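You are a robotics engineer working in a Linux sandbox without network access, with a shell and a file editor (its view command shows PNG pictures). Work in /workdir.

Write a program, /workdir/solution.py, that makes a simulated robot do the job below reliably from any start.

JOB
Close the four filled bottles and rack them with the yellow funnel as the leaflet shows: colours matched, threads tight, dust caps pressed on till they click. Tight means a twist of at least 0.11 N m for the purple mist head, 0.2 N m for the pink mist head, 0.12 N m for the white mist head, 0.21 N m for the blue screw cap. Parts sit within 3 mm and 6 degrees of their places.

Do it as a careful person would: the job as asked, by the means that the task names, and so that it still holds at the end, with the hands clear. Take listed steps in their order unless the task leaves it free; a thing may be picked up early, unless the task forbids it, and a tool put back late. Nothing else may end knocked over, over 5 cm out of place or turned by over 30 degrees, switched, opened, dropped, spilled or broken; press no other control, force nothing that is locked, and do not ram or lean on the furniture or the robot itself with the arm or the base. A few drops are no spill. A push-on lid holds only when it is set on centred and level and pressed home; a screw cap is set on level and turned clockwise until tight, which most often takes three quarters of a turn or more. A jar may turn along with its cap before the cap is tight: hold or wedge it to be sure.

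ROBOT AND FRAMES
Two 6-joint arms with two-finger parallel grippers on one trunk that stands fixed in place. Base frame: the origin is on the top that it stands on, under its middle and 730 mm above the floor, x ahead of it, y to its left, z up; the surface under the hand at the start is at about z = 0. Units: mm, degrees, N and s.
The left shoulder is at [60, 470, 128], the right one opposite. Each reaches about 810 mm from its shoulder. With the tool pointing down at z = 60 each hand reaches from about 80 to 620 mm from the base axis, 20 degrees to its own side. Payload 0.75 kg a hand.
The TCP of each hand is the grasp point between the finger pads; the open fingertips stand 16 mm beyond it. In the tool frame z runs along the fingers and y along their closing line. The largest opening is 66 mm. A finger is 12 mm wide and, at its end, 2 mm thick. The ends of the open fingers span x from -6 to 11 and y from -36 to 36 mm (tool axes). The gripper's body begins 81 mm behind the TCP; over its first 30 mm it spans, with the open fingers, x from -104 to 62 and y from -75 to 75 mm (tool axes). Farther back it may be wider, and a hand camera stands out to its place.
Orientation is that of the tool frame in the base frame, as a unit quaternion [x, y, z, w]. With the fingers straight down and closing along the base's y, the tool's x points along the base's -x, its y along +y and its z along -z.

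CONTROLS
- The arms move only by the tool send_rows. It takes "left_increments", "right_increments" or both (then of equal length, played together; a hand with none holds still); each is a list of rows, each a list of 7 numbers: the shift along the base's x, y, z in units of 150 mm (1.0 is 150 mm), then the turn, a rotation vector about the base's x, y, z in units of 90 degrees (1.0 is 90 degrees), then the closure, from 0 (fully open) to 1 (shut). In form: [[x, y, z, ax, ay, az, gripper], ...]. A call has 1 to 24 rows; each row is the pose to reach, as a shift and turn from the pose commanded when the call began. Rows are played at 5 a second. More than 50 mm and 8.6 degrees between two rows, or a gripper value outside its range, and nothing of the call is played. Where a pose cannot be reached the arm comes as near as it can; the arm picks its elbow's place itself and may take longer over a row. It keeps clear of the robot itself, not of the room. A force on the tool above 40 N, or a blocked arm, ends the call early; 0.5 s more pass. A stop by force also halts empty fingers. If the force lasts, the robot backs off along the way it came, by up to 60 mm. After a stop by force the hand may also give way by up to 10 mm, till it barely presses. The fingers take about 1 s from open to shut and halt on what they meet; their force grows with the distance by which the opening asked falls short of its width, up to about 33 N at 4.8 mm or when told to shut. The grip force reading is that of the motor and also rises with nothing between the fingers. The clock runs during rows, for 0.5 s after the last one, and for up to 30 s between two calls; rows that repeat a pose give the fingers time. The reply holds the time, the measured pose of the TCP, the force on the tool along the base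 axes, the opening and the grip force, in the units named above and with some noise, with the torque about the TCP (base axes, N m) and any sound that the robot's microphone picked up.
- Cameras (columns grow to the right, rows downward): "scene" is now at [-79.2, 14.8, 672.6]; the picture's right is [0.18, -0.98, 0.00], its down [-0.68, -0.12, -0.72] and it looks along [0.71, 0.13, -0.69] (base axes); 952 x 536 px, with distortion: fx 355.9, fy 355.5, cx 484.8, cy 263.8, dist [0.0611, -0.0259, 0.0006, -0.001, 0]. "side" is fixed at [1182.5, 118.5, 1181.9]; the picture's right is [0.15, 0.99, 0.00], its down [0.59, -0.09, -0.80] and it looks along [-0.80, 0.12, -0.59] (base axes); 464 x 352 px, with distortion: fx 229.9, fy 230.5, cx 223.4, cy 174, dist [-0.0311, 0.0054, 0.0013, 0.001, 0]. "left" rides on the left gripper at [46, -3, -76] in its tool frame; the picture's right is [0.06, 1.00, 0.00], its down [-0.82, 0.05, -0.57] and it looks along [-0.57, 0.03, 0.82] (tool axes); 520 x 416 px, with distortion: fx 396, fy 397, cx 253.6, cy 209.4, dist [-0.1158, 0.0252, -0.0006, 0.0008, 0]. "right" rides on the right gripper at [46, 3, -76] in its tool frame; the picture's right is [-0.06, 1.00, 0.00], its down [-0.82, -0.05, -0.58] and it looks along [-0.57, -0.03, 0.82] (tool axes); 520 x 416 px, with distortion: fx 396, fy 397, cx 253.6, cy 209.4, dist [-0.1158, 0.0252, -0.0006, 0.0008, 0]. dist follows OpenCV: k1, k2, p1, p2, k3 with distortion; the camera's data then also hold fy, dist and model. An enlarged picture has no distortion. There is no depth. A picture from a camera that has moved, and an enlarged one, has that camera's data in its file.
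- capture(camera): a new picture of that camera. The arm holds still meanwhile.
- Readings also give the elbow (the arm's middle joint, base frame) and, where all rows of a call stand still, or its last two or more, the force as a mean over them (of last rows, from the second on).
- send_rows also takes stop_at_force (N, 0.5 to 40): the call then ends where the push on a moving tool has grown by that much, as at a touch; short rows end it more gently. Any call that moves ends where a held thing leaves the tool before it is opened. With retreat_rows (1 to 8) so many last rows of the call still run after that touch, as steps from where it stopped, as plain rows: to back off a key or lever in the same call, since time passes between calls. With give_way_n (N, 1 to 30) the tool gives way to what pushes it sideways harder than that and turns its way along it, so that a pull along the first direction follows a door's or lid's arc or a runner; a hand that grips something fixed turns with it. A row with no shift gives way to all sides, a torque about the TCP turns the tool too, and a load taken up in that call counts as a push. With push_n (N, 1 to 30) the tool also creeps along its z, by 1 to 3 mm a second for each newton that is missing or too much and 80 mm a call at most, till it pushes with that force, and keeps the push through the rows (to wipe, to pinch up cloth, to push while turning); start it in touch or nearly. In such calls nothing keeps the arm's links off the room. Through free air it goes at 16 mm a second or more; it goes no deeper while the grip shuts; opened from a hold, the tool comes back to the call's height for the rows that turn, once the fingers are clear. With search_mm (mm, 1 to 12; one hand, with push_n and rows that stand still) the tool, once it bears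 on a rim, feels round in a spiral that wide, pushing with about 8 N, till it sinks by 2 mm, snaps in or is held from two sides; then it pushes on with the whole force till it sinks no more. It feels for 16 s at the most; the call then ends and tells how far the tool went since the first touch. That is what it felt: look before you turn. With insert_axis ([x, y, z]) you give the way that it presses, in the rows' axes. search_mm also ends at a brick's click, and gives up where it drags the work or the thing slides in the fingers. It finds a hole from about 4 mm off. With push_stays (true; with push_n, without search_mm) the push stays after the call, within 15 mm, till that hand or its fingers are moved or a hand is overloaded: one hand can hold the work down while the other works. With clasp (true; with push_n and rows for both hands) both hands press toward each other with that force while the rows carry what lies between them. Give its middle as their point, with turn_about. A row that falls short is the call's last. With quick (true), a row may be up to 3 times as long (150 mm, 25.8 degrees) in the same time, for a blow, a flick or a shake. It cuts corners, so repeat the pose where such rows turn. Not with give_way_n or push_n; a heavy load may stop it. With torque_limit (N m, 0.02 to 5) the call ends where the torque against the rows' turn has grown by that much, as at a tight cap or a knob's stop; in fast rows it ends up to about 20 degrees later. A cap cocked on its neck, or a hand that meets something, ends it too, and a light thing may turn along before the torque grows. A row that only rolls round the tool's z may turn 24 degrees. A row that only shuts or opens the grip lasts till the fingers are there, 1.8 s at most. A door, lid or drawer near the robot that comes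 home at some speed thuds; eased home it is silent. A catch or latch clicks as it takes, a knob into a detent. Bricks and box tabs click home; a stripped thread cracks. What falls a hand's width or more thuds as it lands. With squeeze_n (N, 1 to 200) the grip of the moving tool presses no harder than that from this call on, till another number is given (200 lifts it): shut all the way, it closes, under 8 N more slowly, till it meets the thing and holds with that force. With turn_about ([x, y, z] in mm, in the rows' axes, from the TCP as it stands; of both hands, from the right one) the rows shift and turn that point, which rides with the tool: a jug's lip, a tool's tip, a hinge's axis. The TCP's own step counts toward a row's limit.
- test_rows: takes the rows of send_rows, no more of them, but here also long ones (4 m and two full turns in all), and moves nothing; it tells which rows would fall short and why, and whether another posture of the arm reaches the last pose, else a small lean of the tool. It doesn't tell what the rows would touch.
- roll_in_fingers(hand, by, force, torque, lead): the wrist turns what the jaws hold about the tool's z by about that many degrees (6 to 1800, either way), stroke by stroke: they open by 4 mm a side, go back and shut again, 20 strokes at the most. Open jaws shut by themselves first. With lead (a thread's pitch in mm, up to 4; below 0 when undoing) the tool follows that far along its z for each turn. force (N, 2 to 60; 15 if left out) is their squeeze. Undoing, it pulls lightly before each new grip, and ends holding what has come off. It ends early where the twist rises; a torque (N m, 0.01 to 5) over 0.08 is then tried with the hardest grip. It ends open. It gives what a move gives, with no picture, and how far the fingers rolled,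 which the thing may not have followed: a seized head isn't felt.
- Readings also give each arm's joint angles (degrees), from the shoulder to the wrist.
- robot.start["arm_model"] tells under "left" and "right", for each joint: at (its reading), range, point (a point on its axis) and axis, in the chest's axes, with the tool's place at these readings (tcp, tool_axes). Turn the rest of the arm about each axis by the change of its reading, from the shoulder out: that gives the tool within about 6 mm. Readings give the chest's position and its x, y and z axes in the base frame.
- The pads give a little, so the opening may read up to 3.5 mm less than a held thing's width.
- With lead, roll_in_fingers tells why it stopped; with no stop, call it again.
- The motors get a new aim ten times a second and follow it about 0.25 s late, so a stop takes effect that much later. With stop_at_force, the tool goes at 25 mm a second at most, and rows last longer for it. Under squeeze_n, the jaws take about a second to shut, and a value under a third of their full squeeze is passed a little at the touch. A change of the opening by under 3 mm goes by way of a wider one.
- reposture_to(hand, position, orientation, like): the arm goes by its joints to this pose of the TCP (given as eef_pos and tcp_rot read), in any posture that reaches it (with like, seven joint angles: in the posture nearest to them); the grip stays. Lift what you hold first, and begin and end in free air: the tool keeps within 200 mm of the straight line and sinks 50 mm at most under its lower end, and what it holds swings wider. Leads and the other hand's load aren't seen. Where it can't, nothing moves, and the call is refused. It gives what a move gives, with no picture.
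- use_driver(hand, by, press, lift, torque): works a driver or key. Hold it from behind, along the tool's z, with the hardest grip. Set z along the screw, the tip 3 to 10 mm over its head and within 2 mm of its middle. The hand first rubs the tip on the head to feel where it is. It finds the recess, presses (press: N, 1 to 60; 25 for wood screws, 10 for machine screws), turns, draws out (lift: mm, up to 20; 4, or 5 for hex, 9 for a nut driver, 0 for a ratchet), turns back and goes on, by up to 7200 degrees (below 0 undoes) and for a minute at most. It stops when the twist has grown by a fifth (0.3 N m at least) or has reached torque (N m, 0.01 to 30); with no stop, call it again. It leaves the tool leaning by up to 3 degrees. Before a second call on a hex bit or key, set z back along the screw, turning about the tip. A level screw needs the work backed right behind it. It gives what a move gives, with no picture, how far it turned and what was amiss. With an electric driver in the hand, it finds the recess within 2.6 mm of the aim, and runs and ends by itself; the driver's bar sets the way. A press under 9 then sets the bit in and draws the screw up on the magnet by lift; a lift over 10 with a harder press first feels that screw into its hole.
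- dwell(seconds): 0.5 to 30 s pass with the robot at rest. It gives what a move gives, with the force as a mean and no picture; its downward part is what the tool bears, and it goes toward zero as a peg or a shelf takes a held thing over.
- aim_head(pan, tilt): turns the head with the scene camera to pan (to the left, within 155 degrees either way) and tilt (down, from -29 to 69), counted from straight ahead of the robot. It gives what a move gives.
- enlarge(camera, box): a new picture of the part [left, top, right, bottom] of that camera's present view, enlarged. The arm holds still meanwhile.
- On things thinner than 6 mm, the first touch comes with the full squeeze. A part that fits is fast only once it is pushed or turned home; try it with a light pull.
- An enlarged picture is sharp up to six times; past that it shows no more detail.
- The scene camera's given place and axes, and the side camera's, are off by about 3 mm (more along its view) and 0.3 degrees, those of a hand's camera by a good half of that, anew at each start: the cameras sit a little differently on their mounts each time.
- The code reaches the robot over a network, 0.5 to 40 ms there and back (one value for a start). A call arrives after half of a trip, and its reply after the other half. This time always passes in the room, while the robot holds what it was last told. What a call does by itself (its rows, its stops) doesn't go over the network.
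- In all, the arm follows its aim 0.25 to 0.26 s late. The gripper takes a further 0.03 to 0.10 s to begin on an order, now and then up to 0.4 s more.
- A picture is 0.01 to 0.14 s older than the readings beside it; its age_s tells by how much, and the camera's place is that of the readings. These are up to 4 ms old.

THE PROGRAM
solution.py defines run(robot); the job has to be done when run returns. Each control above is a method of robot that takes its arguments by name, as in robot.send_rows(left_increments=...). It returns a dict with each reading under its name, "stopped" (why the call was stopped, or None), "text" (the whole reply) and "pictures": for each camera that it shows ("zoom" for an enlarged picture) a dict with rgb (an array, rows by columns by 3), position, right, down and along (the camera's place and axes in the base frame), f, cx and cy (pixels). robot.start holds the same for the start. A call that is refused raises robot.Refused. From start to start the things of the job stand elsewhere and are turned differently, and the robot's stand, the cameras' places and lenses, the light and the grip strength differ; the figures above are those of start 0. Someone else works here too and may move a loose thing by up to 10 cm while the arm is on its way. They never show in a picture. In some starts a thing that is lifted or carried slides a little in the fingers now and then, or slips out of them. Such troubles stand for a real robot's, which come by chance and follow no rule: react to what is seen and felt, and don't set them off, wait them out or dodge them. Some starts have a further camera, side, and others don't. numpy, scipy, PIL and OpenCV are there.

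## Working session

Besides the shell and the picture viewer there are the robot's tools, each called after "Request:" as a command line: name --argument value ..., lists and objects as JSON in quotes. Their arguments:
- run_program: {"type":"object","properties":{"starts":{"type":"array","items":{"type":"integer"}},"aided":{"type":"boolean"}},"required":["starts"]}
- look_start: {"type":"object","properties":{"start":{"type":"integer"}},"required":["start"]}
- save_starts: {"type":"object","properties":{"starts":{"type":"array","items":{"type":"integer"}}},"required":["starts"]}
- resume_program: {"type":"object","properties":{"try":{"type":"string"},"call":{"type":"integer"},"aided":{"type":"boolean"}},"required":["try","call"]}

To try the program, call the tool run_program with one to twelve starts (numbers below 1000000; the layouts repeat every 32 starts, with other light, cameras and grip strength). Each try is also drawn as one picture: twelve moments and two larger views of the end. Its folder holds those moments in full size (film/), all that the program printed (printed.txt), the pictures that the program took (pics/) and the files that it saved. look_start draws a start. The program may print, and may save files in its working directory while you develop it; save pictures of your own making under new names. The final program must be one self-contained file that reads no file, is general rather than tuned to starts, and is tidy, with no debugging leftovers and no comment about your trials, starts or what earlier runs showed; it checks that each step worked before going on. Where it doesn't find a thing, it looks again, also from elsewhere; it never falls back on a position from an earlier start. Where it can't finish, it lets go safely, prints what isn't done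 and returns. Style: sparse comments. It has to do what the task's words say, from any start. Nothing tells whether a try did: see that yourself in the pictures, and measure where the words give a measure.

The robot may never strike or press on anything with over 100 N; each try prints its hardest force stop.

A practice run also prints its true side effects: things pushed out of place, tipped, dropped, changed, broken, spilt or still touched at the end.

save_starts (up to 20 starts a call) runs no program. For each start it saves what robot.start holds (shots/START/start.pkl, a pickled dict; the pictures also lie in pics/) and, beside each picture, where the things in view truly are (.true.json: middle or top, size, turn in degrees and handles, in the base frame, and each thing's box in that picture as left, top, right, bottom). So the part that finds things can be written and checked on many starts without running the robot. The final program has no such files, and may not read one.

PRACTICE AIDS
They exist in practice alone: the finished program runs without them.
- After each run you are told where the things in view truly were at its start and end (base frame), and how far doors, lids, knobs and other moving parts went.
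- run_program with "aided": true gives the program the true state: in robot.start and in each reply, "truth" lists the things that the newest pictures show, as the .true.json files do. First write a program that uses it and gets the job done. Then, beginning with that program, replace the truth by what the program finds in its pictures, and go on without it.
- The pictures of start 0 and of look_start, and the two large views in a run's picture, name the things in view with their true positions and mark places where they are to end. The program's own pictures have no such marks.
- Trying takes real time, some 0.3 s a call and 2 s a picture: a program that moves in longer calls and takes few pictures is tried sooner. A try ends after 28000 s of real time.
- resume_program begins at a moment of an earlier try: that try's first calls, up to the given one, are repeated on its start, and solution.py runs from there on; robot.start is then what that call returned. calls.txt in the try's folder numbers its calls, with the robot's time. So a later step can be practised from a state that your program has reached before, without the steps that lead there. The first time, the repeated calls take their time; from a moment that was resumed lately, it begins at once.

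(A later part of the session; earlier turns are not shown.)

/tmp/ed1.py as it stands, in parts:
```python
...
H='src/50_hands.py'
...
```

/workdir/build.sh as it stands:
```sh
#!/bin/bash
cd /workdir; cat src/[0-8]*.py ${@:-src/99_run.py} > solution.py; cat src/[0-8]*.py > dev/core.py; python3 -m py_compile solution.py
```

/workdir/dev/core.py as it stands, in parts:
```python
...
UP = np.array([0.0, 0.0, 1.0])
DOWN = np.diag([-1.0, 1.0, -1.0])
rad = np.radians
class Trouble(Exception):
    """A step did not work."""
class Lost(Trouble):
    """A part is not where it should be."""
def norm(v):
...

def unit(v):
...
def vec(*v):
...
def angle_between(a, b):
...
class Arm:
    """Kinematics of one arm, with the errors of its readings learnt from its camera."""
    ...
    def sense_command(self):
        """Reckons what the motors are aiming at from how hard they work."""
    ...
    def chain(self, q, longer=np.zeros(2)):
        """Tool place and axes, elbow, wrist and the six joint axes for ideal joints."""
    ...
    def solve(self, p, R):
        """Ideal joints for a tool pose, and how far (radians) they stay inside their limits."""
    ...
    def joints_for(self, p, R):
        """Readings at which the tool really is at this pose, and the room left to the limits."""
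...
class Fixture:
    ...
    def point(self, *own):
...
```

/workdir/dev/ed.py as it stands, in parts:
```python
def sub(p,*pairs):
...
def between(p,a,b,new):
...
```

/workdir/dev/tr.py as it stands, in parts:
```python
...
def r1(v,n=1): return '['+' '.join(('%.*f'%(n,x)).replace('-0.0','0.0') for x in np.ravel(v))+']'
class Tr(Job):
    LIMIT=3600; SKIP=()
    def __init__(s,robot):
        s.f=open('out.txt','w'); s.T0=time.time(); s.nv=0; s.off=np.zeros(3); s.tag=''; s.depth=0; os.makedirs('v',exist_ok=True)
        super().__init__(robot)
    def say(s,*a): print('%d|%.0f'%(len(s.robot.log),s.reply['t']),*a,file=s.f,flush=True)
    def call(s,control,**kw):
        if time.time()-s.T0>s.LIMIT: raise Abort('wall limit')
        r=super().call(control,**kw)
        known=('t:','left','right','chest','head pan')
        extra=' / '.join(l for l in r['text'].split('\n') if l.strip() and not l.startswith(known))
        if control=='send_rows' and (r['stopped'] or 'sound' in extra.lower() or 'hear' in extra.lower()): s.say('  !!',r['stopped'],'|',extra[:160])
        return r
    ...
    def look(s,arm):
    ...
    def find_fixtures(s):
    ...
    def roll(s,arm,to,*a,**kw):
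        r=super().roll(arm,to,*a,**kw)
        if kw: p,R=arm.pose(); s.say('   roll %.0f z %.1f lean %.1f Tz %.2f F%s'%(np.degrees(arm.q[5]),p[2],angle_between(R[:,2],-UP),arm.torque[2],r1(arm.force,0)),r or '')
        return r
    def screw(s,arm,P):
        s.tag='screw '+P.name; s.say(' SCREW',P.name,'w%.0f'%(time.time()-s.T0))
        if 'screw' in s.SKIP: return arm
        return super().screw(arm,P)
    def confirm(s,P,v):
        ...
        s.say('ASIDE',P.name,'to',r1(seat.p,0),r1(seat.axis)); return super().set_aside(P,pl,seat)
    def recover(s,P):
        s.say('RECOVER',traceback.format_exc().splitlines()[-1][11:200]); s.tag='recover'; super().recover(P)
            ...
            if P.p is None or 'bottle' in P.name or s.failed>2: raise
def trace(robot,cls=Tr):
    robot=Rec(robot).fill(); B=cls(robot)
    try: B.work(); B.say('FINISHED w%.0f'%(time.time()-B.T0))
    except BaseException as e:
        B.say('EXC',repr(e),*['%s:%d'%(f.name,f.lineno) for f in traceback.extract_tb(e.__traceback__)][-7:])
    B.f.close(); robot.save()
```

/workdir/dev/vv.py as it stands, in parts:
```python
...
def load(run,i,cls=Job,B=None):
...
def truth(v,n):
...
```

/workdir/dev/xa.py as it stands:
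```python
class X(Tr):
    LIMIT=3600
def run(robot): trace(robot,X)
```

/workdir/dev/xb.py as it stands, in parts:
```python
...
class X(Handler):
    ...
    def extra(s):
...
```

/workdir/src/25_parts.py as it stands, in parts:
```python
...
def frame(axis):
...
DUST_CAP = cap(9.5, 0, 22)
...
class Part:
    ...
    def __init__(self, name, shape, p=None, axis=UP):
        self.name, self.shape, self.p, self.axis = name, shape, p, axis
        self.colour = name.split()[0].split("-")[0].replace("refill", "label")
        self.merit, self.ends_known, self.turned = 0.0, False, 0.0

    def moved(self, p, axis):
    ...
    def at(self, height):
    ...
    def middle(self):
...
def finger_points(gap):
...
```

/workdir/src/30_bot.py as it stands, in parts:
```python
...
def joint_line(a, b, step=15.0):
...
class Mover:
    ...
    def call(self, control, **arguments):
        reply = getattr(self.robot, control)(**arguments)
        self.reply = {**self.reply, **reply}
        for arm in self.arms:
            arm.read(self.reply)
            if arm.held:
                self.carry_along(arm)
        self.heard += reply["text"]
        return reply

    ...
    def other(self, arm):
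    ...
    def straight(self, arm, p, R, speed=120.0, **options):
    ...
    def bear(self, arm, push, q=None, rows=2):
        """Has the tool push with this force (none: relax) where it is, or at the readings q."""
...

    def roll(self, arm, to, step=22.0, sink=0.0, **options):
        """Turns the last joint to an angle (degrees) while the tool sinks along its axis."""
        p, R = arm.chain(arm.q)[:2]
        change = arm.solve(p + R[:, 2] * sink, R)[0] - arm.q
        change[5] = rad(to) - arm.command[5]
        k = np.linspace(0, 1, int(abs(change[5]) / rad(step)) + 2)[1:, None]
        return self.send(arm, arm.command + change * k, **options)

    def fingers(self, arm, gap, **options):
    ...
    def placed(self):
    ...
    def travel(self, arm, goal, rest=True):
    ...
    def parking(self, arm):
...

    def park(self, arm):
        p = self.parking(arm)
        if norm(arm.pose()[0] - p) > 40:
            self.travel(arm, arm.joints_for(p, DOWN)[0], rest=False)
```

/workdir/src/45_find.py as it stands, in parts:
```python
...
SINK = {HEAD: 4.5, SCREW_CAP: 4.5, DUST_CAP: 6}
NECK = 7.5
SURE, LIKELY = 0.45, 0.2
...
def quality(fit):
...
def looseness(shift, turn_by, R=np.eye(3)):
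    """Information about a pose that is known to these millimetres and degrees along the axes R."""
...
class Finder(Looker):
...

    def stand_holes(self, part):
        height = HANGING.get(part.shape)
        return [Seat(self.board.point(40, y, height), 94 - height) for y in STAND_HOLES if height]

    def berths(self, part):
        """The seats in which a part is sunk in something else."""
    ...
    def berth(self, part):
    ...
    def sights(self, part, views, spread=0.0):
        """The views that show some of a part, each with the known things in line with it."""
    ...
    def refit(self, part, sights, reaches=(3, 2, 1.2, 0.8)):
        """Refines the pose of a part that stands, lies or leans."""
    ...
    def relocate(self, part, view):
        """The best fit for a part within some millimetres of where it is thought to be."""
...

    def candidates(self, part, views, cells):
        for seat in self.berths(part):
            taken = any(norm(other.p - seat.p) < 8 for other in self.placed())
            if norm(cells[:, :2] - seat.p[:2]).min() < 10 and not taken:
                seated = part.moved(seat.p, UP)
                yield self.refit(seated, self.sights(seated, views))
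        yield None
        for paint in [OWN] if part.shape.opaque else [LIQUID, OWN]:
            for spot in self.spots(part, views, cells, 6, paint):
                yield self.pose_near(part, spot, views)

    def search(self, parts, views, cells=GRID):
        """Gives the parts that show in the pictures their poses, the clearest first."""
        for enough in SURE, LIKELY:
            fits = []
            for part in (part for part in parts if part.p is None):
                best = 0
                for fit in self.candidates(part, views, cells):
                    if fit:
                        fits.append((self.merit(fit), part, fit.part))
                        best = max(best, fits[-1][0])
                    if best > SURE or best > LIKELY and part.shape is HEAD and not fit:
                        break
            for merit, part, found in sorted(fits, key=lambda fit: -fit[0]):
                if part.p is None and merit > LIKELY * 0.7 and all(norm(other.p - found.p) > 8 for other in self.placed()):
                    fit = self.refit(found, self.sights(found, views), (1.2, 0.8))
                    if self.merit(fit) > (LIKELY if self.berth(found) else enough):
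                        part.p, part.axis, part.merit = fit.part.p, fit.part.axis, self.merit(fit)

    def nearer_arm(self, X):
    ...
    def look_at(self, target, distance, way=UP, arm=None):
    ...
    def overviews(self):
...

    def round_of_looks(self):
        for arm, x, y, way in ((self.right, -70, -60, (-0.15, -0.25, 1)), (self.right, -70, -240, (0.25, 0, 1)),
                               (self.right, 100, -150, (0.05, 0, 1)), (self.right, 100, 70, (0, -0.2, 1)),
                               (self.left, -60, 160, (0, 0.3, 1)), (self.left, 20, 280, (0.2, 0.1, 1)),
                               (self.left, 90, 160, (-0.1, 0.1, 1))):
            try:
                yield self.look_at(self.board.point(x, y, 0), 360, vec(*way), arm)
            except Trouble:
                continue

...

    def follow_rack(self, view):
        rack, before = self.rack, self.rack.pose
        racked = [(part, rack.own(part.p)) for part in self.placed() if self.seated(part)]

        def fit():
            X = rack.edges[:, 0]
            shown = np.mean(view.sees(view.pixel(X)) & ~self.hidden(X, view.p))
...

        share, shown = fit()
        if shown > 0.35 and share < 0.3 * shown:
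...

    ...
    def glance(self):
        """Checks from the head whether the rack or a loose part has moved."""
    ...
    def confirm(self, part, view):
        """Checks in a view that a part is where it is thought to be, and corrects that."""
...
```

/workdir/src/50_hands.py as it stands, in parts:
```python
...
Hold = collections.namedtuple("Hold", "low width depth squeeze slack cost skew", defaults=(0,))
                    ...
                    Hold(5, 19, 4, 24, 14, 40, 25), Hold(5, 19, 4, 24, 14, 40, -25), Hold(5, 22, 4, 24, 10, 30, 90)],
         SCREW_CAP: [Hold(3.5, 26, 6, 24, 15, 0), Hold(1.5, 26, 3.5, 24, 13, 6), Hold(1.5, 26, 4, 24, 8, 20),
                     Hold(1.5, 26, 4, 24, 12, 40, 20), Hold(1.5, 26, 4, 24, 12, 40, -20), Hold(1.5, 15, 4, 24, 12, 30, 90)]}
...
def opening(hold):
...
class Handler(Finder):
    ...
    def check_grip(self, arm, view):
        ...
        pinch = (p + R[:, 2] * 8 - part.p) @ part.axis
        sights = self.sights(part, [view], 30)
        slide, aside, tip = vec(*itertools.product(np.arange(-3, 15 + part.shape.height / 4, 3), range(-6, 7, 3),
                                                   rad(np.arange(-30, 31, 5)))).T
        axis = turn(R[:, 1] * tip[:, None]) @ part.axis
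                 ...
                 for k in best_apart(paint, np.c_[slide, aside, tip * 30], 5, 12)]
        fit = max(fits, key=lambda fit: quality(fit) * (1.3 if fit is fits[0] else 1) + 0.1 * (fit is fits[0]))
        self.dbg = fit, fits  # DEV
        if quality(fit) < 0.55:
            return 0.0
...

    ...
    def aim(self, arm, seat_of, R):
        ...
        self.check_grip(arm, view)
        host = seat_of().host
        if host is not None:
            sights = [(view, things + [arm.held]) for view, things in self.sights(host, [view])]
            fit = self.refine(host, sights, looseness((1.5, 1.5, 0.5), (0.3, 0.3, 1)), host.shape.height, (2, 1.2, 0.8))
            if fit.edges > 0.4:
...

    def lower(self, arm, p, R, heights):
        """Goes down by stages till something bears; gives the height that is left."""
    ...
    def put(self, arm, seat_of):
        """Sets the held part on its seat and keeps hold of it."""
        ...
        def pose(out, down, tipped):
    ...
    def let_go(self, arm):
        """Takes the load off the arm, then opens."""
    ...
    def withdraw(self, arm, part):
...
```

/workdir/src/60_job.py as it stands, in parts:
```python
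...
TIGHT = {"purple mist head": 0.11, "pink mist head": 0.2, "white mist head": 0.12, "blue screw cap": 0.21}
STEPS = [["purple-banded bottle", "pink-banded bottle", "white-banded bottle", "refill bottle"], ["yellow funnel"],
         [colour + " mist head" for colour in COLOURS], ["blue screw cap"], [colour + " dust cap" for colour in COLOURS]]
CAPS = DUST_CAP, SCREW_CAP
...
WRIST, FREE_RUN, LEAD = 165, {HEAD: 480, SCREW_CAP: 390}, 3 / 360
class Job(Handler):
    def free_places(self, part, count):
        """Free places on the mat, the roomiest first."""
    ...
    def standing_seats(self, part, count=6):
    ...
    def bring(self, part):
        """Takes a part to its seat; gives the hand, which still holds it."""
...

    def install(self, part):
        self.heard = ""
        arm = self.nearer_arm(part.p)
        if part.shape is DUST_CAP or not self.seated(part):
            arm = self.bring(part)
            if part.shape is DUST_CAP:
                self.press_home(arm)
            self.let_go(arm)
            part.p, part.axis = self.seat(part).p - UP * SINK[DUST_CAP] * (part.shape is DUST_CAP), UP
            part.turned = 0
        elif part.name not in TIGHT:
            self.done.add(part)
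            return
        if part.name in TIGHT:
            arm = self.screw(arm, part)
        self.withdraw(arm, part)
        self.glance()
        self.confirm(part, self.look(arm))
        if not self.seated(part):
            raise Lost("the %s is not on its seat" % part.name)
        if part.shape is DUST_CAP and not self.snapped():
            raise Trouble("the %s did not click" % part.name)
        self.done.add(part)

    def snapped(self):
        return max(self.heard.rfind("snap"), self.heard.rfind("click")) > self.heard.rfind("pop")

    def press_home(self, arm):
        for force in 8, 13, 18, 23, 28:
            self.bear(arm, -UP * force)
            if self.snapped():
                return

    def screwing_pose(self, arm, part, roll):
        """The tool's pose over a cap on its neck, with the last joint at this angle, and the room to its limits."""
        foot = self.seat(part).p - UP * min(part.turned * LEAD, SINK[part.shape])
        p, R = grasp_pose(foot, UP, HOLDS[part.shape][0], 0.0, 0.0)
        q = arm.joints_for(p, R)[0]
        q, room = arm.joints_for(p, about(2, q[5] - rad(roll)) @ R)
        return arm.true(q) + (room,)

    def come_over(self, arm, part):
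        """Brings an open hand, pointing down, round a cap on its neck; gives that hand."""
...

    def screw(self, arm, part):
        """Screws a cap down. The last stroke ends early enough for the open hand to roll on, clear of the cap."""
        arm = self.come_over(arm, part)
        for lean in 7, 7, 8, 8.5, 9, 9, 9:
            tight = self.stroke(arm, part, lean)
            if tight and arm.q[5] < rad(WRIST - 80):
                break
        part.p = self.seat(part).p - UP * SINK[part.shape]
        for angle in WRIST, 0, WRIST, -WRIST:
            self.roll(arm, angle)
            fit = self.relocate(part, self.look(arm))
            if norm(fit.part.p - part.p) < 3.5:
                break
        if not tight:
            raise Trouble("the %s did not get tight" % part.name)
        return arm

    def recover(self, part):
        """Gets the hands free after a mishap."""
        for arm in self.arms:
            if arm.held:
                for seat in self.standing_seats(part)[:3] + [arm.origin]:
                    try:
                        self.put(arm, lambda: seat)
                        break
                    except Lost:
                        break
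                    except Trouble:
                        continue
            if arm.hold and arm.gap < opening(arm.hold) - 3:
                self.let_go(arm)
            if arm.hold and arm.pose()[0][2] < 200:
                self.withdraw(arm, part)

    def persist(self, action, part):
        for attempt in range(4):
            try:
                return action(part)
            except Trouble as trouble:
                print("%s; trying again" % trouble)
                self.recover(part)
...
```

View /tmp/a.jpg

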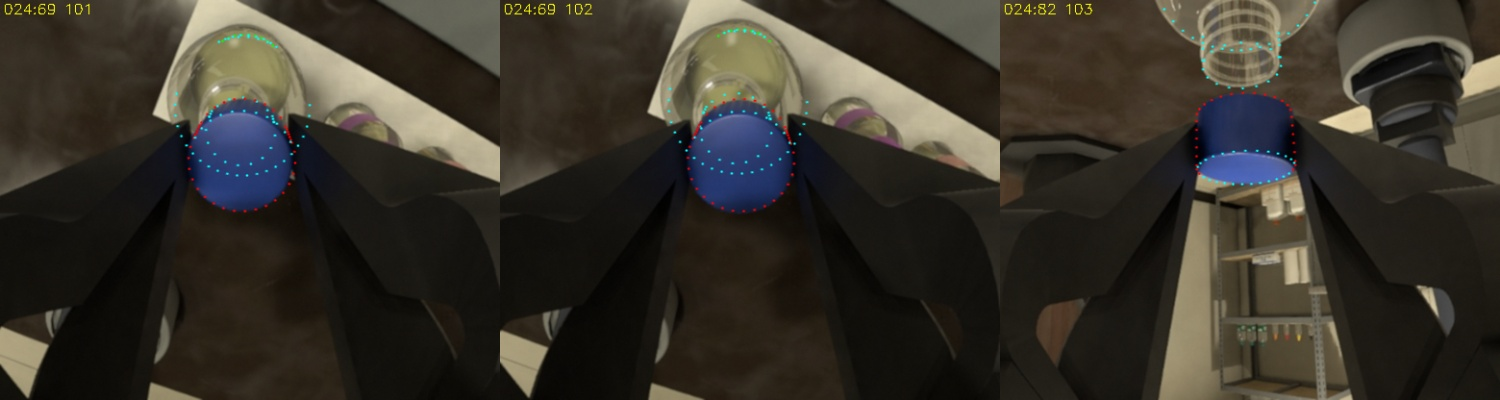

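```bash
cd /workdir && cat > /tmp/p3.py <<'EOF'
import sys; sys.path.insert(0,'dev')
from ed import *
sub('src/25_parts.py',('self.merit, self.ends_known, self.turned = 0.0, False, 0.0','self.merit, self.ends_known = 0.0, False\n        self.turned, self.fast = 0.0, False'))
sub('src/30_bot.py',('''        reply = getattr(self.robot, control)(**arguments)
''','''        try:
            reply = getattr(self.robot, control)(**arguments)
        except self.robot.Refused as refusal:
            raise Trouble("%s was refused: %s" % (control, refusal))
'''),('''    def park(self, arm):
''','''    def fold(self, arm):
        """Parks by the joints, which also works from a posture with the elbow stretched."""
        p = self.parking(arm)
        like = np.insert(np.degrees(arm.solve(p, DOWN)[0]), 2, 0)
        self.call("reposture_to", hand=arm.name, position=p.tolist(), orientation=[0, 1, 0, 0], like=like.tolist())
        arm.sense_command()

    def park(self, arm):
'''))
sub('src/45_find.py',
('''    def stand_holes(self, part):''','''    def home(self, part):
        """Where the part's foot is when it has been made fast."""
        return self.seat(part).p - UP * SINK.get(part.shape, 0)

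    def align(self):
        """The parts that are done are where the rack has them."""
        for part in self.wanted:
            if part in self.done:
                part.p, part.axis = self.home(part), UP

    def stand_holes(self, part):'''),
('''            taken = any(norm(other.p - seat.p) < 8 for other in self.placed())
            if norm(cells[:, :2] - seat.p[:2]).min() < 10 and not taken:
                seated = part.moved(seat.p, UP)
''','''            seated = part.moved(seat.p, UP)
            if norm(cells[:, :2] - seat.p[:2]).min() < 10 and not self.taken(seated):
'''),
('''    def candidates(self''','''    def taken(self, part):
        return any(norm(other.middle() - part.middle()) < 8 for other in self.placed())

    def candidates(self'''),
('all(norm(other.p - found.p) > 8 for other in self.placed())','not self.taken(found)'),
)
between('src/45_find.py','    def round_of_looks(self):','    def follow_rack(','''    def looks_at(self, *arguments):
        """A list with the view, or an empty one where no hand gets there."""
        try:
            return [self.look_at(*arguments)]
        except Trouble:
            return []

    def round_of_looks(self, spread=0.0):
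        for arm, x, y, way in ((self.right, -70, -60, (-0.15, -0.25, 1)), (self.right, -70, -240, (0.25, 0, 1)),
                               (self.right, 90, -110, (0.1, -0.6, 1)), (self.right, 100, -150, (0.05, 0, 1)),
                               (self.right, 100, 70, (0, -0.2, 1)), (self.left, -60, 160, (0, 0.3, 1)),
                               (self.left, 20, 280, (0.2, 0.1, 1)), (self.left, 90, 160, (-0.1, 0.1, 1))):
            aside = self.random.normal(0, spread, 3) * (1, 1, 0)
            yield self.looks_at(self.board.point(x, y, 0), 360, way + aside, arm)

    def survey(self):
        for arm in self.arms:
            self.fold(arm)
        self.find_fixtures()
        views = sum(self.round_of_looks(), self.overviews())
        self.search(self.parts.values(), views)
        for part in self.wanted:
            if part.p is None or part.merit < 0.3 and not self.berth(part):
                self.find(part, views)

    def find(self, part, views=()):
        """Looks for a part, first where it was, then from the head, then from everywhere, and last from nearby."""
        views, last, part.ends_known = list(views), part.p, False

        def looks():
            if last is not None:
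                yield self.looks_at(last * (1, 1, 0), 330)
            for spread in 0.3 * bool(last is None), 0.45:
                for arm in self.arms:
                    self.park(arm)
                yield self.overviews()
                yield from self.round_of_looks(spread)

        for new in looks():
            views += new
            part.p = None
            self.search([part], views)
            if part.p is not None and part.merit < SURE:
                views += self.looks_at(part.middle(), 240, unit(self.nearer_arm(part.p).shoulder - part.p) * 0.3 + UP)
                part.p = None
                self.search([part], views)
            if part.p is not None:
                return
        raise Trouble("the %s was not found" % part.name)

''')
sub('src/50_hands.py',
('''rad(np.arange(-30, 31, 5)))).T''','''rad(np.arange(-most, most + 1, 5)))).T'''),
('''        sights = self.sights(part, [view], 30)
''','''        sights, most = self.sights(part, [view], 30), 10 if part.shape is DUST_CAP else 30
'''),
('''        fit = max(fits, key=lambda fit: quality(fit) * (1.3 if fit is fits[0] else 1) + 0.1 * (fit is fits[0]))
''','''        fit = max(fits, key=lambda fit: quality(fit) * 1.3 + 0.1 if fit is fits[0] else
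                  quality(fit) * (angle_between(fit.part.axis, part.axis) < most + 5))
'''),
('''        host = seat_of().host
''','''        self.align()
        host = seat_of().host
'''),
('looseness((1.5, 1.5, 0.5), (0.3, 0.3, 1))','looseness((1.2, 1.2, 0.5), (0.3, 0.3, 1))'),
('SCREW_CAP: [Hold(3.5, 26, 6, 24, 15, 0), Hold(1.5, 26, 3.5, 24, 13, 6)','SCREW_CAP: [Hold(3.5, 26, 6, 30, 15, 0), Hold(1.5, 26, 3.5, 30, 13, 6)'),
)
between('src/60_job.py','    def install(self, part):','    def screwing_pose(','''    def install(self, part):
        """Brings a part to its seat, unless it is there, makes it fast and checks it."""
        self.heard = ""
        if not self.seated(part):
            part.turned, part.fast = 0.0, False
            arm = self.bring(part)
        elif part.shape in SINK and not part.fast:
            arm = self.come_over(self.nearer_arm(part.p), part)
        else:
            self.done.add(part)
            return
        if part.shape is DUST_CAP:
            self.press_home(arm)
        self.let_go(arm)
        part.p, part.axis = self.home(part), UP
        if part.name in TIGHT:
            arm = self.come_over(arm, part)
            self.screw(arm, part)
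        self.withdraw(arm, part)
        part.fast |= part.shape is DUST_CAP and self.clicked()
        self.glance()
        self.confirm(part, self.look(arm))
        if not self.seated(part):
            raise Lost("the %s is not on its seat" % part.name)
        if part.shape in SINK and not part.fast:
            raise Trouble("the %s is not fast" % part.name)
        self.done.add(part)
        self.align()

    def clicked(self):
        return max(self.heard.rfind("snap"), self.heard.rfind("click")) > self.heard.rfind("pop")

    def press_home(self, arm):
        if arm.held is None:
            self.fingers(arm, 0, squeeze_n=arm.hold.squeeze)
        for force in 8, 13, 18, 23, 28:
            self.bear(arm, -UP * force)
            if self.clicked():
                return

''')
between('src/60_job.py','    def screw(self, arm, part):',None,'''    def screw(self, arm, part):
        """Screws a cap down. The last stroke ends early enough for the open hand to roll on, which frees
        a fingertip that clings to the cap."""
        for lean in 7, 7, 8, 8.5, 9, 9, 9:
            part.fast = bool(self.stroke(arm, part, lean))
            if part.fast and arm.q[5] < rad(WRIST - 80):
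                break
        for angle in WRIST, 0, WRIST, -WRIST:
            self.roll(arm, angle)
            if norm(self.relocate(part, self.look(arm)).part.p - part.p) < 3.5:
                break

    def set_down(self, arm):
        """Stands what a hand holds on a safe place, or else lays it on the mat as it is held."""
        part, (p, R) = arm.held, arm.pose()
        sunk = [seat.p[2] + seat.rise + 14 - part.p[2] for seat in self.berths(part) if norm((seat.p - part.p)[:2]) < 25]
        self.straight(arm, p + UP * max(sunk + [1]), R, 60)
        for seat in self.standing_seats(part)[:2] + [arm.origin]:
            try:
                return self.put(arm, lambda: seat)
            except Trouble:
                if arm.held is None:
                    raise
        place = self.free_places(part, 1)[0]
        skin = np.vstack([finger_points(arm.gap), part.shape.skin @ frame(arm.grip[1]).T + arm.grip[0]]) @ R.T
        p = place - UP * skin[:, 2].min()
        self.travel(arm, arm.joints_for(p + UP * 100, R)[0])
        self.lower(arm, p, R, [25, 12, 6, 1])

    def free_hands(self, part):
        for arm in self.arms:
            if arm.held:
                self.set_down(arm)
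            if arm.hold and arm.gap < opening(arm.hold) - 3:
                self.let_go(arm)
            if arm.hold and arm.pose()[0][2] < 200:
                self.withdraw(arm, part)

    def recover(self, part, trouble):
        """Frees the hands after a mishap, and finds the part again if it was lost."""
        lost = isinstance(trouble, Lost)
        for _ in range(3):
            print(trouble)
            try:
                self.free_hands(part)
                break
            except Trouble as another:
                trouble, lost = another, lost or isinstance(another, Lost)
        else:
            raise trouble
        if lost:
            self.find(part)

    def persist(self, action, parts):
        """Does the action to all the parts; one that fails is taken up again after the others."""
        waiting, mishaps = list(parts), 0
        while waiting:
            part = waiting.pop(0)
            try:
                action(part)
            except Trouble as trouble:
                self.recover(part, trouble)
                waiting.append(part)
                mishaps += 1
                if mishaps > 4 + len(parts):
                    raise Trouble("the %s could not be put in place" % part.name)

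    def inspect(self):
        """Looks at the rack from two sides, and takes up again what does not show in its place."""
        views = [view for y in (-70, 60) for view in self.looks_at(self.rack.point(0, y, 70), 300, vec(-0.3, -0.25, 1), self.right)]
        for part in self.wanted:
            fit = self.refit(part, self.sights(part, views))
            if fit.seen > 0.5 and quality(fit) < 0.4:
                self.find(part)
                if not self.seated(part):
                    self.done.discard(part)

    def work(self):
        self.survey()
        for _ in range(2):
            for step in STEPS:
                for cap in self.wanted:
                    if cap.shape in CAPS and cap not in self.done and angle_between(cap.axis, UP) > 50:
                        self.persist(self.stand_up, [cap])
                self.persist(self.install, [self.parts[name] for name in step if self.parts[name] not in self.done])
            self.inspect()
            if len(self.done) == len(self.wanted):
                break

    def leave(self):
        """Lets go of everything and takes the hands away."""
        for arm in self.arms:
            try:
                self.free_hands(arm.held or self.wanted[0])
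                self.park(arm)
            except Trouble as trouble:
                print(trouble)


''')
open('src/99_run.py','w').write('''def run(robot):
    job = Job(robot)
    try:
        job.work()
    except Trouble as trouble:
        print(trouble)
    job.leave()
    left = [part.name for part in job.wanted if part not in job.done]
    print("Not done: " + ", ".join(left) if left else "All four bottles are closed and racked with the funnel.")
''')
between('dev/tr.py','    def press_home(','    def roll(','''    def press_home(s,arm):
        s.tag='press'; s.say('  press z %.1f'%arm.pose()[0][2]); r=super().press_home(arm); s.tag=''; return r
    def tru(s,*parts):
        T=s.robot.truth
        return ' '.join('%s t%d y%d'%(r1(vec(*T[P.name]['centre'])+s.off-s.home(P)-UP*P.shape.height/2,0),T[P.name]['tilt'],T[P.name]['yaw']) for P in parts if P.name in T)
    def hook_on(s,arm,p,R,stem,way):
        P=arm.held; H=s.seat(P).host; o=[]; side=unit(np.cross(R[:,1],UP))*way; mouth=p+R@(arm.grip[0]+arm.grip[1]*stem)+UP*NECK; orig=s.straight
        def st(*a,**k):
            r=orig(*a,**k); c=P.at(stem)-mouth
            o.append('(%.1f %.1f %.1f F%.0f b%d)'%(c@side,c@np.cross(UP,side),c[2],arm.force[2],s.robot.truth.get(H.name,{}).get('tilt',-1))); return r
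        s.straight=st
        try: r=super().hook_on(arm,p,R,stem,way)
        finally: del s.straight
        s.say('  HOOK',way,'OK' if r else 'NO',' '.join(o),s.tru(P)); return r
    def stroke(s,arm,P,lean):
        r=super().stroke(arm,P,lean); s.say('  stroke %.0f %s'%(P.turned,'TIGHT' if r else ''),s.tru(s.seat(P).host,P)); return r
    def install(s,P):
        super().install(P); s.say('DONE',P.name,s.tru(P))
    def inspect(s):
        s.tag='inspect'; super().inspect(); s.say('INSPECTED',len(s.done))
''')
between('dev/tr.py','    def recover(s,P):','def trace(','''    def recover(s,P,t):
        s.say('RECOVER',str(t)[:150]); s.tag='recover'; super().recover(P,t)
''')
sub('dev/tr.py',("r1(arm.force,0)),r or '')","r1(arm.force,0)),'STOP' if r else '')"),("s.say('  !!',r['stopped'],'|',extra[:160])","'torque grew' in extra or s.say('  !!',extra[:110])"),
("try: B.work(); B.say('FINISHED w%.0f'%(time.time()-B.T0))","try: B.work(); B.leave(); B.say('FINISHED w%.0f'%(time.time()-B.T0))"),
("        if 'screw' in s.SKIP: return arm\n",""))
EOF
python3 /tmp/p3.py; ./build.sh dev/rec.py dev/tr.py dev/xa.py; cat dev/rec.py; cat > /tmp/q.py <<'EOF'
from vv import *
for s in range(32):
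    st=pickle.load(open('shots/%d/start.pkl'%s,'rb'))
    out=[]
    for n in 'left','right':
        a=Arm(n,st); p=a.shoulder + vec(220, np.sign(a.shoulder[1]) * 30, 200); g=a.solve(p,DOWN)[0]
        q=joint_line(a.q,g); P=a.chain(q)[0]; out.append('%.0f/%.0f'%(a.read_p[2],P[:,2].min()))
    print(*out,end=' | ')
print(np.degrees(g))
EOF
./py /tmp/q.py
```

```text
import pickle, time
def strip(r): return {k:(v if k!='pictures' else {c:{a:b for a,b in p.items() if a!='rgb'} for c,p in v.items()}) for k,v in r.items()}
class Rec:
    """dev only: logs every call so that a run can be replayed offline"""
    def __init__(s,robot): s.robot=robot; s.start=robot.start; s.log=[]; s.Refused=robot.Refused; s.truth={}; s.note(robot.start)
    def fill(s):
        s.start=dict(s.start); s.start['pictures']=dict(s.start.get('pictures') or {})
        if 'left_eef_pos' not in s.start or 'left' not in s.start['pictures']: s.start={**s.start,**s.dwell(seconds=0.5),'pictures':s.start['pictures']}
        for c in 'left','right':
            if c not in s.start['pictures']: s.start['pictures'][c]=s.capture(camera=c)['pictures'][c]
        return s
    def note(s,r):
        for t in r.get('truth',[]): s.truth[t['name']]=t
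    def __getattr__(s,name):
        def f(**kw):
            r=getattr(s.robot,name)(**kw); s.log.append((name,kw,strip(r))); s.note(r); return r
        return f
    def save(s,extra=None): pickle.dump((strip(s.start),s.log,extra),open('log.pkl','wb'))
np.set_printoptions(suppress=True,linewidth=200,precision=2)
239/244 266/269 | 240/244 292/294 | 237/246 242/248 | 266/269 325/325 | 261/265 275/277 | 294/298 299/301 | 262/269 266/274 | 240/244 339/328 | 274/278 310/311 | 239/243 282/285 | 205/215 341/328 | 245/249 318/319 | 240/244 242/246 | 240/244 309/310 | 315/317 318/319 | 306/309 311/312 | 306/309 311/313 | 268/271 243/248 | 238/247 242/250 | 242/246 284/289 | 238/247 242/246 | 205/215 345/328 | 239/244 272/277 | 239/243 309/310 | 268/275 273/277 | 264/271 269/274 | 320/322 324/325 | 239/243 242/248 | 240/244 332/328 | 267/273 271/275 | 270/277 277/283 | 240/244 242/247 | [ -7.77 -22.69  93.21   0.   109.48  -7.77]
```

```bash
cd /workdir && sed -i 's/LIMIT=3600/LIMIT=4500/' dev/xa.py && ./build.sh dev/rec.py dev/tr.py dev/xa.py
```

```text
(no output)
```

Request:
run_program --starts '[76,95,111,129,131,134,135,136,137,138,141,150]' --aided true

```text
start 76: the simulator could not run this start; take another

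start 95: the simulator could not run this start; take another

start 111: the simulator could not run this start; take another

start 129: the simulator could not run this start; take another

start 131: the program ran to its end; ended at 1169 s after 485 calls; force stops 0; side effects: none; picture: runs/026_start131/film.png
truly, at the start (base frame, mm): yellow funnel middle [486.0, -174.0, 30.0], turned 18.0 degrees; purple-banded bottle middle [475.0, -317.0, 46.0], turned -161.0 degrees; pink-banded bottle middle [498.0, 18.0, 46.0], turned -100.0 degrees; white-banded bottle middle [309.0, -183.0, 55.0], turned 165.0 degrees; refill bottle middle [391.0, 60.0, 78.0], turned 103.0 degrees; purple mist head middle [405.0, -145.0, 74.0], turned -90.0 degrees; purple dust cap middle [393.0, -26.0, 19.0], turned 51.0 degrees; pink mist head middle [405.0, -200.0, 74.0], turned -90.0 degrees; white mist head middle [405.0, -90.0, 74.0], turned -90.0 degrees; blue screw cap middle [239.0, 184.0, 8.0], turned -62.0 degrees; purple spray button middle [339.0, -423.0, 107.0], slid to -0.0 (shut 0.0, open 5.0); flip lid of the solution bottle middle [444.0, -439.0, 163.0], turned to -0.0 degrees (shut 0.0, open 150.0); white spray button middle [212.0, -405.0, 109.0], slid to -0.0 (shut 0.0, open 5.0); pink spray button middle [282.0, -432.0, 107.0], slid to -0.0 (shut 0.0, open 5.0); teal cap middle [444.0, -439.0, 153.0], turned 160.0 degrees; sprayer board middle [365.0, -90.0, 47.0], turned -90.0 degrees
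truly, at the end (base frame, mm): yellow funnel middle [213.0, -229.0, 40.0], turned 98.0 degrees; purple-banded bottle middle [215.0, -40.0, 54.0], turned -110.0 degrees; pink-banded bottle middle [213.0, -102.0, 54.0], turned -49.0 degrees; white-banded bottle middle [214.0, -169.0, 55.0], turned 158.0 degrees; refill bottle middle [214.0, 35.0, 78.0], turned -16.0 degrees; purple mist head middle [215.0, -40.0, 69.0], turned 125.0 degrees; purple dust cap middle [215.0, -40.0, 114.0], turned 89.0 degrees; pink mist head middle [213.0, -102.0, 69.0], turned 104.0 degrees; pink dust cap middle [213.0, -102.0, 114.0], turned -74.0 degrees; white mist head middle [214.0, -169.0, 71.0], turned 117.0 degrees; white dust cap middle [214.0, -168.0, 116.0], turned 84.0 degrees; blue screw cap middle [214.0, 35.0, 143.0], turned 104.0 degrees; pink spray button middle [282.0, -432.0, 107.0], slid to -0.0 (shut 0.0, open 5.0); flip lid of the solution bottle middle [444.0, -439.0, 163.0], turned to -0.0 degrees (shut 0.0, open 150.0); green spray button middle [330.0, 420.0, 109.0], slid to -0.0 (shut 0.0, open 5.0); purple spray button middle [339.0, -423.0, 107.0], slid to -0.0 (shut 0.0, open 5.0)
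truly, parts that move: purple spray button slides from 0 (shut) to 5 (open) mm: -0 at the start, -0 to -0 on the way, -0 at the end; flip lid of the solution bottle turns from 0 (shut) to 150 (open) degrees: -0 at the start, -0 to -0 on the way, -0 at the end; white spray button slides from 0 (shut) to 5 (open) mm: -0 at the start, -0 to -0 on the way, -0 at the end; pink spray button slides from 0 (shut) to 5 (open) mm: -0 at the start, -0 to -0 on the way, -0 at the end; blue spray button slides from 0 (shut) to 5 (open) mm: -0 at the start, -0 to -0 on the way, -0 at the end; green spray button slides from 0 (shut) to 5 (open) mm: -0 at the start, -0 to -0 on the way, -0 at the end; dip tube of the white head turns from -32 (shut) to 32 (open) degrees: -0.1 at the start, -0.1 to -0.1 on the way, -0.1 at the end

start 134: the program ran to its end; ended at 1628 s after 673 calls; force stops 0; side effects: none; picture: runs/026_start134/film.png
truly, at the start (base frame, mm): yellow funnel middle [313.0, -423.0, 30.0], turned 13.0 degrees; purple-banded bottle middle [498.0, -335.0, 46.0], turned -135.0 degrees; pink-banded bottle middle [486.0, -180.0, 46.0], turned 154.0 degrees; white-banded bottle middle [191.0, 56.0, 47.0], turned -35.0 degrees; refill bottle middle [495.0, -8.0, 70.0], turned -81.0 degrees; purple mist head middle [405.0, -245.0, 74.0], turned -90.0 degrees; purple dust cap middle [326.0, -172.0, 19.0], turned -21.0 degrees; pink mist head middle [405.0, -300.0, 74.0], turned -90.0 degrees; pink dust cap middle [270.0, -405.0, 10.0], turned 90.0 degrees; white mist head middle [405.0, -190.0, 74.0], turned -90.0 degrees; blue screw cap middle [454.0, -430.0, 8.0], turned -67.0 degrees; lab beaker middle [480.0, 470.0, 48.0], turned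 -160.0 degrees; green spray button middle [330.0, 320.0, 109.0], slid to -0.0 (shut 0.0, open 5.0); green spray head middle [330.0, 320.0, 77.0], turned -120.0 degrees; green-topped spray bottle middle [330.0, 320.0, 47.0], turned -120.0 degrees; sponge middle [240.0, 470.0, 16.0]
truly, at the end (base frame, mm): yellow funnel middle [214.0, -330.0, 40.0], turned 43.0 degrees; purple-banded bottle middle [214.0, -140.0, 54.0], turned -93.0 degrees; pink-banded bottle middle [214.0, -202.0, 54.0], turned 111.0 degrees; white-banded bottle middle [214.0, -267.0, 55.0], turned -58.0 degrees; refill bottle middle [214.0, -66.0, 78.0], turned -167.0 degrees; purple mist head middle [214.0, -140.0, 69.0], turned 119.0 degrees; purple dust cap middle [214.0, -140.0, 114.0], turned 0.0 degrees; pink mist head middle [214.0, -202.0, 69.0], turned 108.0 degrees; pink dust cap middle [320.0, -353.0, 19.0], turned -102.0 degrees; white mist head middle [214.0, -267.0, 71.0], turned 99.0 degrees; white dust cap middle [346.0, 0.0, 19.0], turned -159.0 degrees; blue screw cap middle [214.0, -66.0, 143.0], turned -117.0 degrees; bottle rack middle [210.0, -190.0, 16.0], turned -90.0 degrees; sprayer board middle [365.0, -190.0, 47.0], turned -90.0 degrees; green spray button middle [330.0, 320.0, 109.0], slid to -0.0 (shut 0.0, open 5.0); green spray head middle [330.0, 320.0, 77.0], turned -120.0 degrees
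truly, parts that move: green spray button slides from 0 (shut) to 5 (open) mm: -0 at the start, -0 to -0 on the way, -0 at the end; white spray button slides from 0 (shut) to 5 (open) mm: -0 at the start, -0 to -0 on the way, -0 at the end; pink spray button slides from 0 (shut) to 5 (open) mm: -0 at the start, -0 to -0 on the way, -0 at the end; purple spray button slides from 0 (shut) to 5 (open) mm: -0 at the start, -0 to -0 on the way, -0 at the end; flip lid of the solution bottle turns from 0 (shut) to 150 (open) degrees: -0 at the start, -0 to -0 on the way, -0 at the end; dip tube of the white head turns from -32 (shut) to 32 (open) degrees: -0.1 at the start, -0.1 to -0.1 on the way, -0.1 at the end; dip tube of the pink head turns from -32 (shut) to 32 (open) degrees: -0.1 at the start, -0.1 to -0.1 on the way, -0.1 at the end; dip tube of the purple head turns from -32 (shut) to 32 (open) degrees: -0.1 at the start, -0.1 to -0.1 on the way, -0.1 at the end
the refill bottle does not go onto its seat
the blue screw cap does not go onto its seat

start 135: the simulator could not run this start; take another

start 136: the simulator could not run this start; take another

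start 137: the simulator could not run this start; take another

start 138: the simulator could not run this start; take another

start 141: the simulator could not run this start; take another

start 150: the program ran to its end; ended at 1145 s after 460 calls; force stops 0; side effects: none; picture: runs/026_start150/film.png
truly, at the start (base frame, mm): yellow funnel middle [504.0, -154.0, 30.0], turned -180.0 degrees; purple-banded bottle middle [497.0, -274.0, 46.0], turned 12.0 degrees; pink-banded bottle middle [503.0, 71.0, 46.0], turned 44.0 degrees; white-banded bottle middle [162.0, 152.0, 47.0], turned -132.0 degrees; refill bottle middle [338.0, -94.0, 78.0], turned 135.0 degrees; purple mist head middle [405.0, -195.0, 74.0], turned -90.0 degrees; purple dust cap middle [280.0, -299.0, 11.0], turned -90.0 degrees; pink mist head middle [405.0, -250.0, 74.0], turned -90.0 degrees; pink dust cap middle [320.0, -18.0, 19.0], turned 47.0 degrees; white mist head middle [405.0, -140.0, 74.0], turned -90.0 degrees; white dust cap middle [511.0, 6.0, 11.0], turned 101.0 degrees; blue screw cap middle [317.0, -372.0, 12.0], turned -134.0 degrees; purple spray button middle [339.0, -473.0, 107.0], slid to -0.0 (shut 0.0, open 5.0); white spray button middle [212.0, -455.0, 109.0], slid to -0.0 (shut 0.0, open 5.0); pink spray button middle [282.0, -482.0, 107.0], slid to -0.0 (shut 0.0, open 5.0); flip lid of the solution bottle middle [444.0, -489.0, 163.0], turned to -0.0 degrees (shut 0.0, open 150.0)
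truly, at the end (base frame, mm): yellow funnel middle [214.0, -280.0, 40.0], turned -130.0 degrees; purple-banded bottle middle [214.0, -90.0, 54.0], turned 48.0 degrees; pink-banded bottle middle [214.0, -152.0, 54.0], turned 111.0 degrees; white-banded bottle middle [214.0, -219.0, 55.0], turned -78.0 degrees; refill bottle middle [214.0, -15.0, 78.0], turned 132.0 degrees; purple mist head middle [214.0, -90.0, 69.0], turned 121.0 degrees; purple dust cap middle [280.0, -299.0, 11.0], turned -90.0 degrees; pink mist head middle [214.0, -152.0, 69.0], turned 116.0 degrees; pink dust cap middle [214.0, -152.0, 114.0], turned 48.0 degrees; white mist head middle [214.0, -219.0, 71.0], turned 98.0 degrees; white dust cap middle [214.0, -219.0, 116.0], turned 160.0 degrees; blue screw cap middle [214.0, -15.0, 143.0], turned -107.0 degrees; white spray button middle [212.0, -455.0, 109.0], slid to -0.0 (shut 0.0, open 5.0); bottle rack middle [210.0, -140.0, 16.0], turned -90.0 degrees; white spray head middle [212.0, -455.0, 77.0], turned 70.0 degrees; pink spray button middle [282.0, -482.0, 107.0], slid to -0.0 (shut 0.0, open 5.0)
truly, parts that move: purple spray button slides from 0 (shut) to 5 (open) mm: -0 at the start, -0 to -0 on the way, -0 at the end; white spray button slides from 0 (shut) to 5 (open) mm: -0 at the start, -0 to -0 on the way, -0 at the end; pink spray button slides from 0 (shut) to 5 (open) mm: -0 at the start, -0 to -0 on the way, -0 at the end; flip lid of the solution bottle turns from 0 (shut) to 150 (open) degrees: -0 at the start, -0 to -0 on the way, -0 at the end; green spray button slides from 0 (shut) to 5 (open) mm: -0 at the start, -0 to -0 on the way, -0 at the end; blue spray button slides from 0 (shut) to 5 (open) mm: -0 at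 the start, -0 to -0 on the way, -0 at the end; dip tube of the green head turns from -32 (shut) to 32 (open) degrees: -0.1 at the start, -0.1 to -0.1 on the way, -0.1 at the end; dip tube of the blue head turns from -32 (shut) to 32 (open) degrees: -0.1 at the start, -0.1 to -0.1 on the way, -0.1 at the end
no hand can stand the purple dust cap up
no hand can stand the purple dust cap up
no hand can stand the purple dust cap up
no hand can stand the purple dust cap up
no hand can stand the purple dust cap up
no hand can stand the purple dust cap up
no hand can stand the purple dust cap up
no hand can stand the purple dust cap up
```

```bash
cd /workdir; ls -d runs/026*; for d in runs/026_*; do echo $d $(ls $d | tr '\n' ' ') $(tail -1 $d/out.txt 2>/dev/null | cut -c1-100); done; free -m; df -h /workdir /tmp | cat
```

```text
runs/026_start111
runs/026_start129
runs/026_start131
runs/026_start134
runs/026_start135
runs/026_start136
runs/026_start137
runs/026_start138
runs/026_start141
runs/026_start150
runs/026_start76
runs/026_start95
runs/026_start111 out.txt pics printed.txt solution.py v 6|5 fixtures [204.64 -140.52 0.00] [359.44 -140.62 0.00] [566.14 -186.06 0.03]
runs/026_start129 out.txt pics printed.txt solution.py v 29|79 ends purple dust cap v13 keep [-0.7 -0.7 0.0] [0.05 -0.37 0.12 1.00] e[0 0 -0] t90/90
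runs/026_start131 calls.txt film film.png log.pkl out.txt pics printed.txt solution.py v 485|1169 FINISHED w3541
runs/026_start134 calls.txt film film.png log.pkl out.txt pics printed.txt solution.py v 673|1628 EXC Abort('wall limit') withdraw:2184 withdraw:1785 glide:863 straight:859 follow:844 send:
runs/026_start135 out.txt pics printed.txt solution.py v 6|6 fixtures [207.50 -138.96 0.00] [362.19 -138.95 0.00] [568.60 -176.51 0.06]
runs/026_start136 out.txt pics printed.txt solution.py v 6|5 fixtures [204.08 -141.93 0.00] [359.03 -142.64 0.00] [530.76 -112.75 0.03]
runs/026_start137 out.txt pics printed.txt solution.py v 6|6 fixtures [209.32 -140.45 0.00] [364.09 -140.49 0.00] [561.33 -183.82 0.10]
runs/026_start138 out.txt pics printed.txt solution.py v 6|6 fixtures [208.47 -138.55 0.00] [363.35 -138.41 0.00] [583.86 -154.03 0.02]
runs/026_start141 out.txt pics printed.txt solution.py v 6|5 fixtures [209.68 -139.15 0.00] [364.59 -139.43 0.00] [545.37 -179.04 0.00]
runs/026_start150 calls.txt film film.png log.pkl out.txt pics printed.txt solution.py v 460|1145 EXC Trouble('the purple dust cap could not be put in place') trace:2193 work:2052 persist:2
runs/026_start76 out.txt pics printed.txt solution.py v 6|6 fixtures [211.06 -88.11 0.00] [366.02 -87.82 0.00] [575.65 -106.23 0.08]
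runs/026_start95 out.txt pics printed.txt solution.py v 6|4 fixtures [208.74 -144.86 0.00] [363.37 -145.02 0.00] [563.65 -207.15 0.06]
               total        used        free      shared  buff/cache   available
Mem:            3987         389        3489          13         355        3597
Swap:              0           0           0
Filesystem      Size  Used Avail Use% Mounted on
/dev/vda        252G  5.1G   77G   7% /
/dev/vda        252G  5.1G   77G   7% /
```

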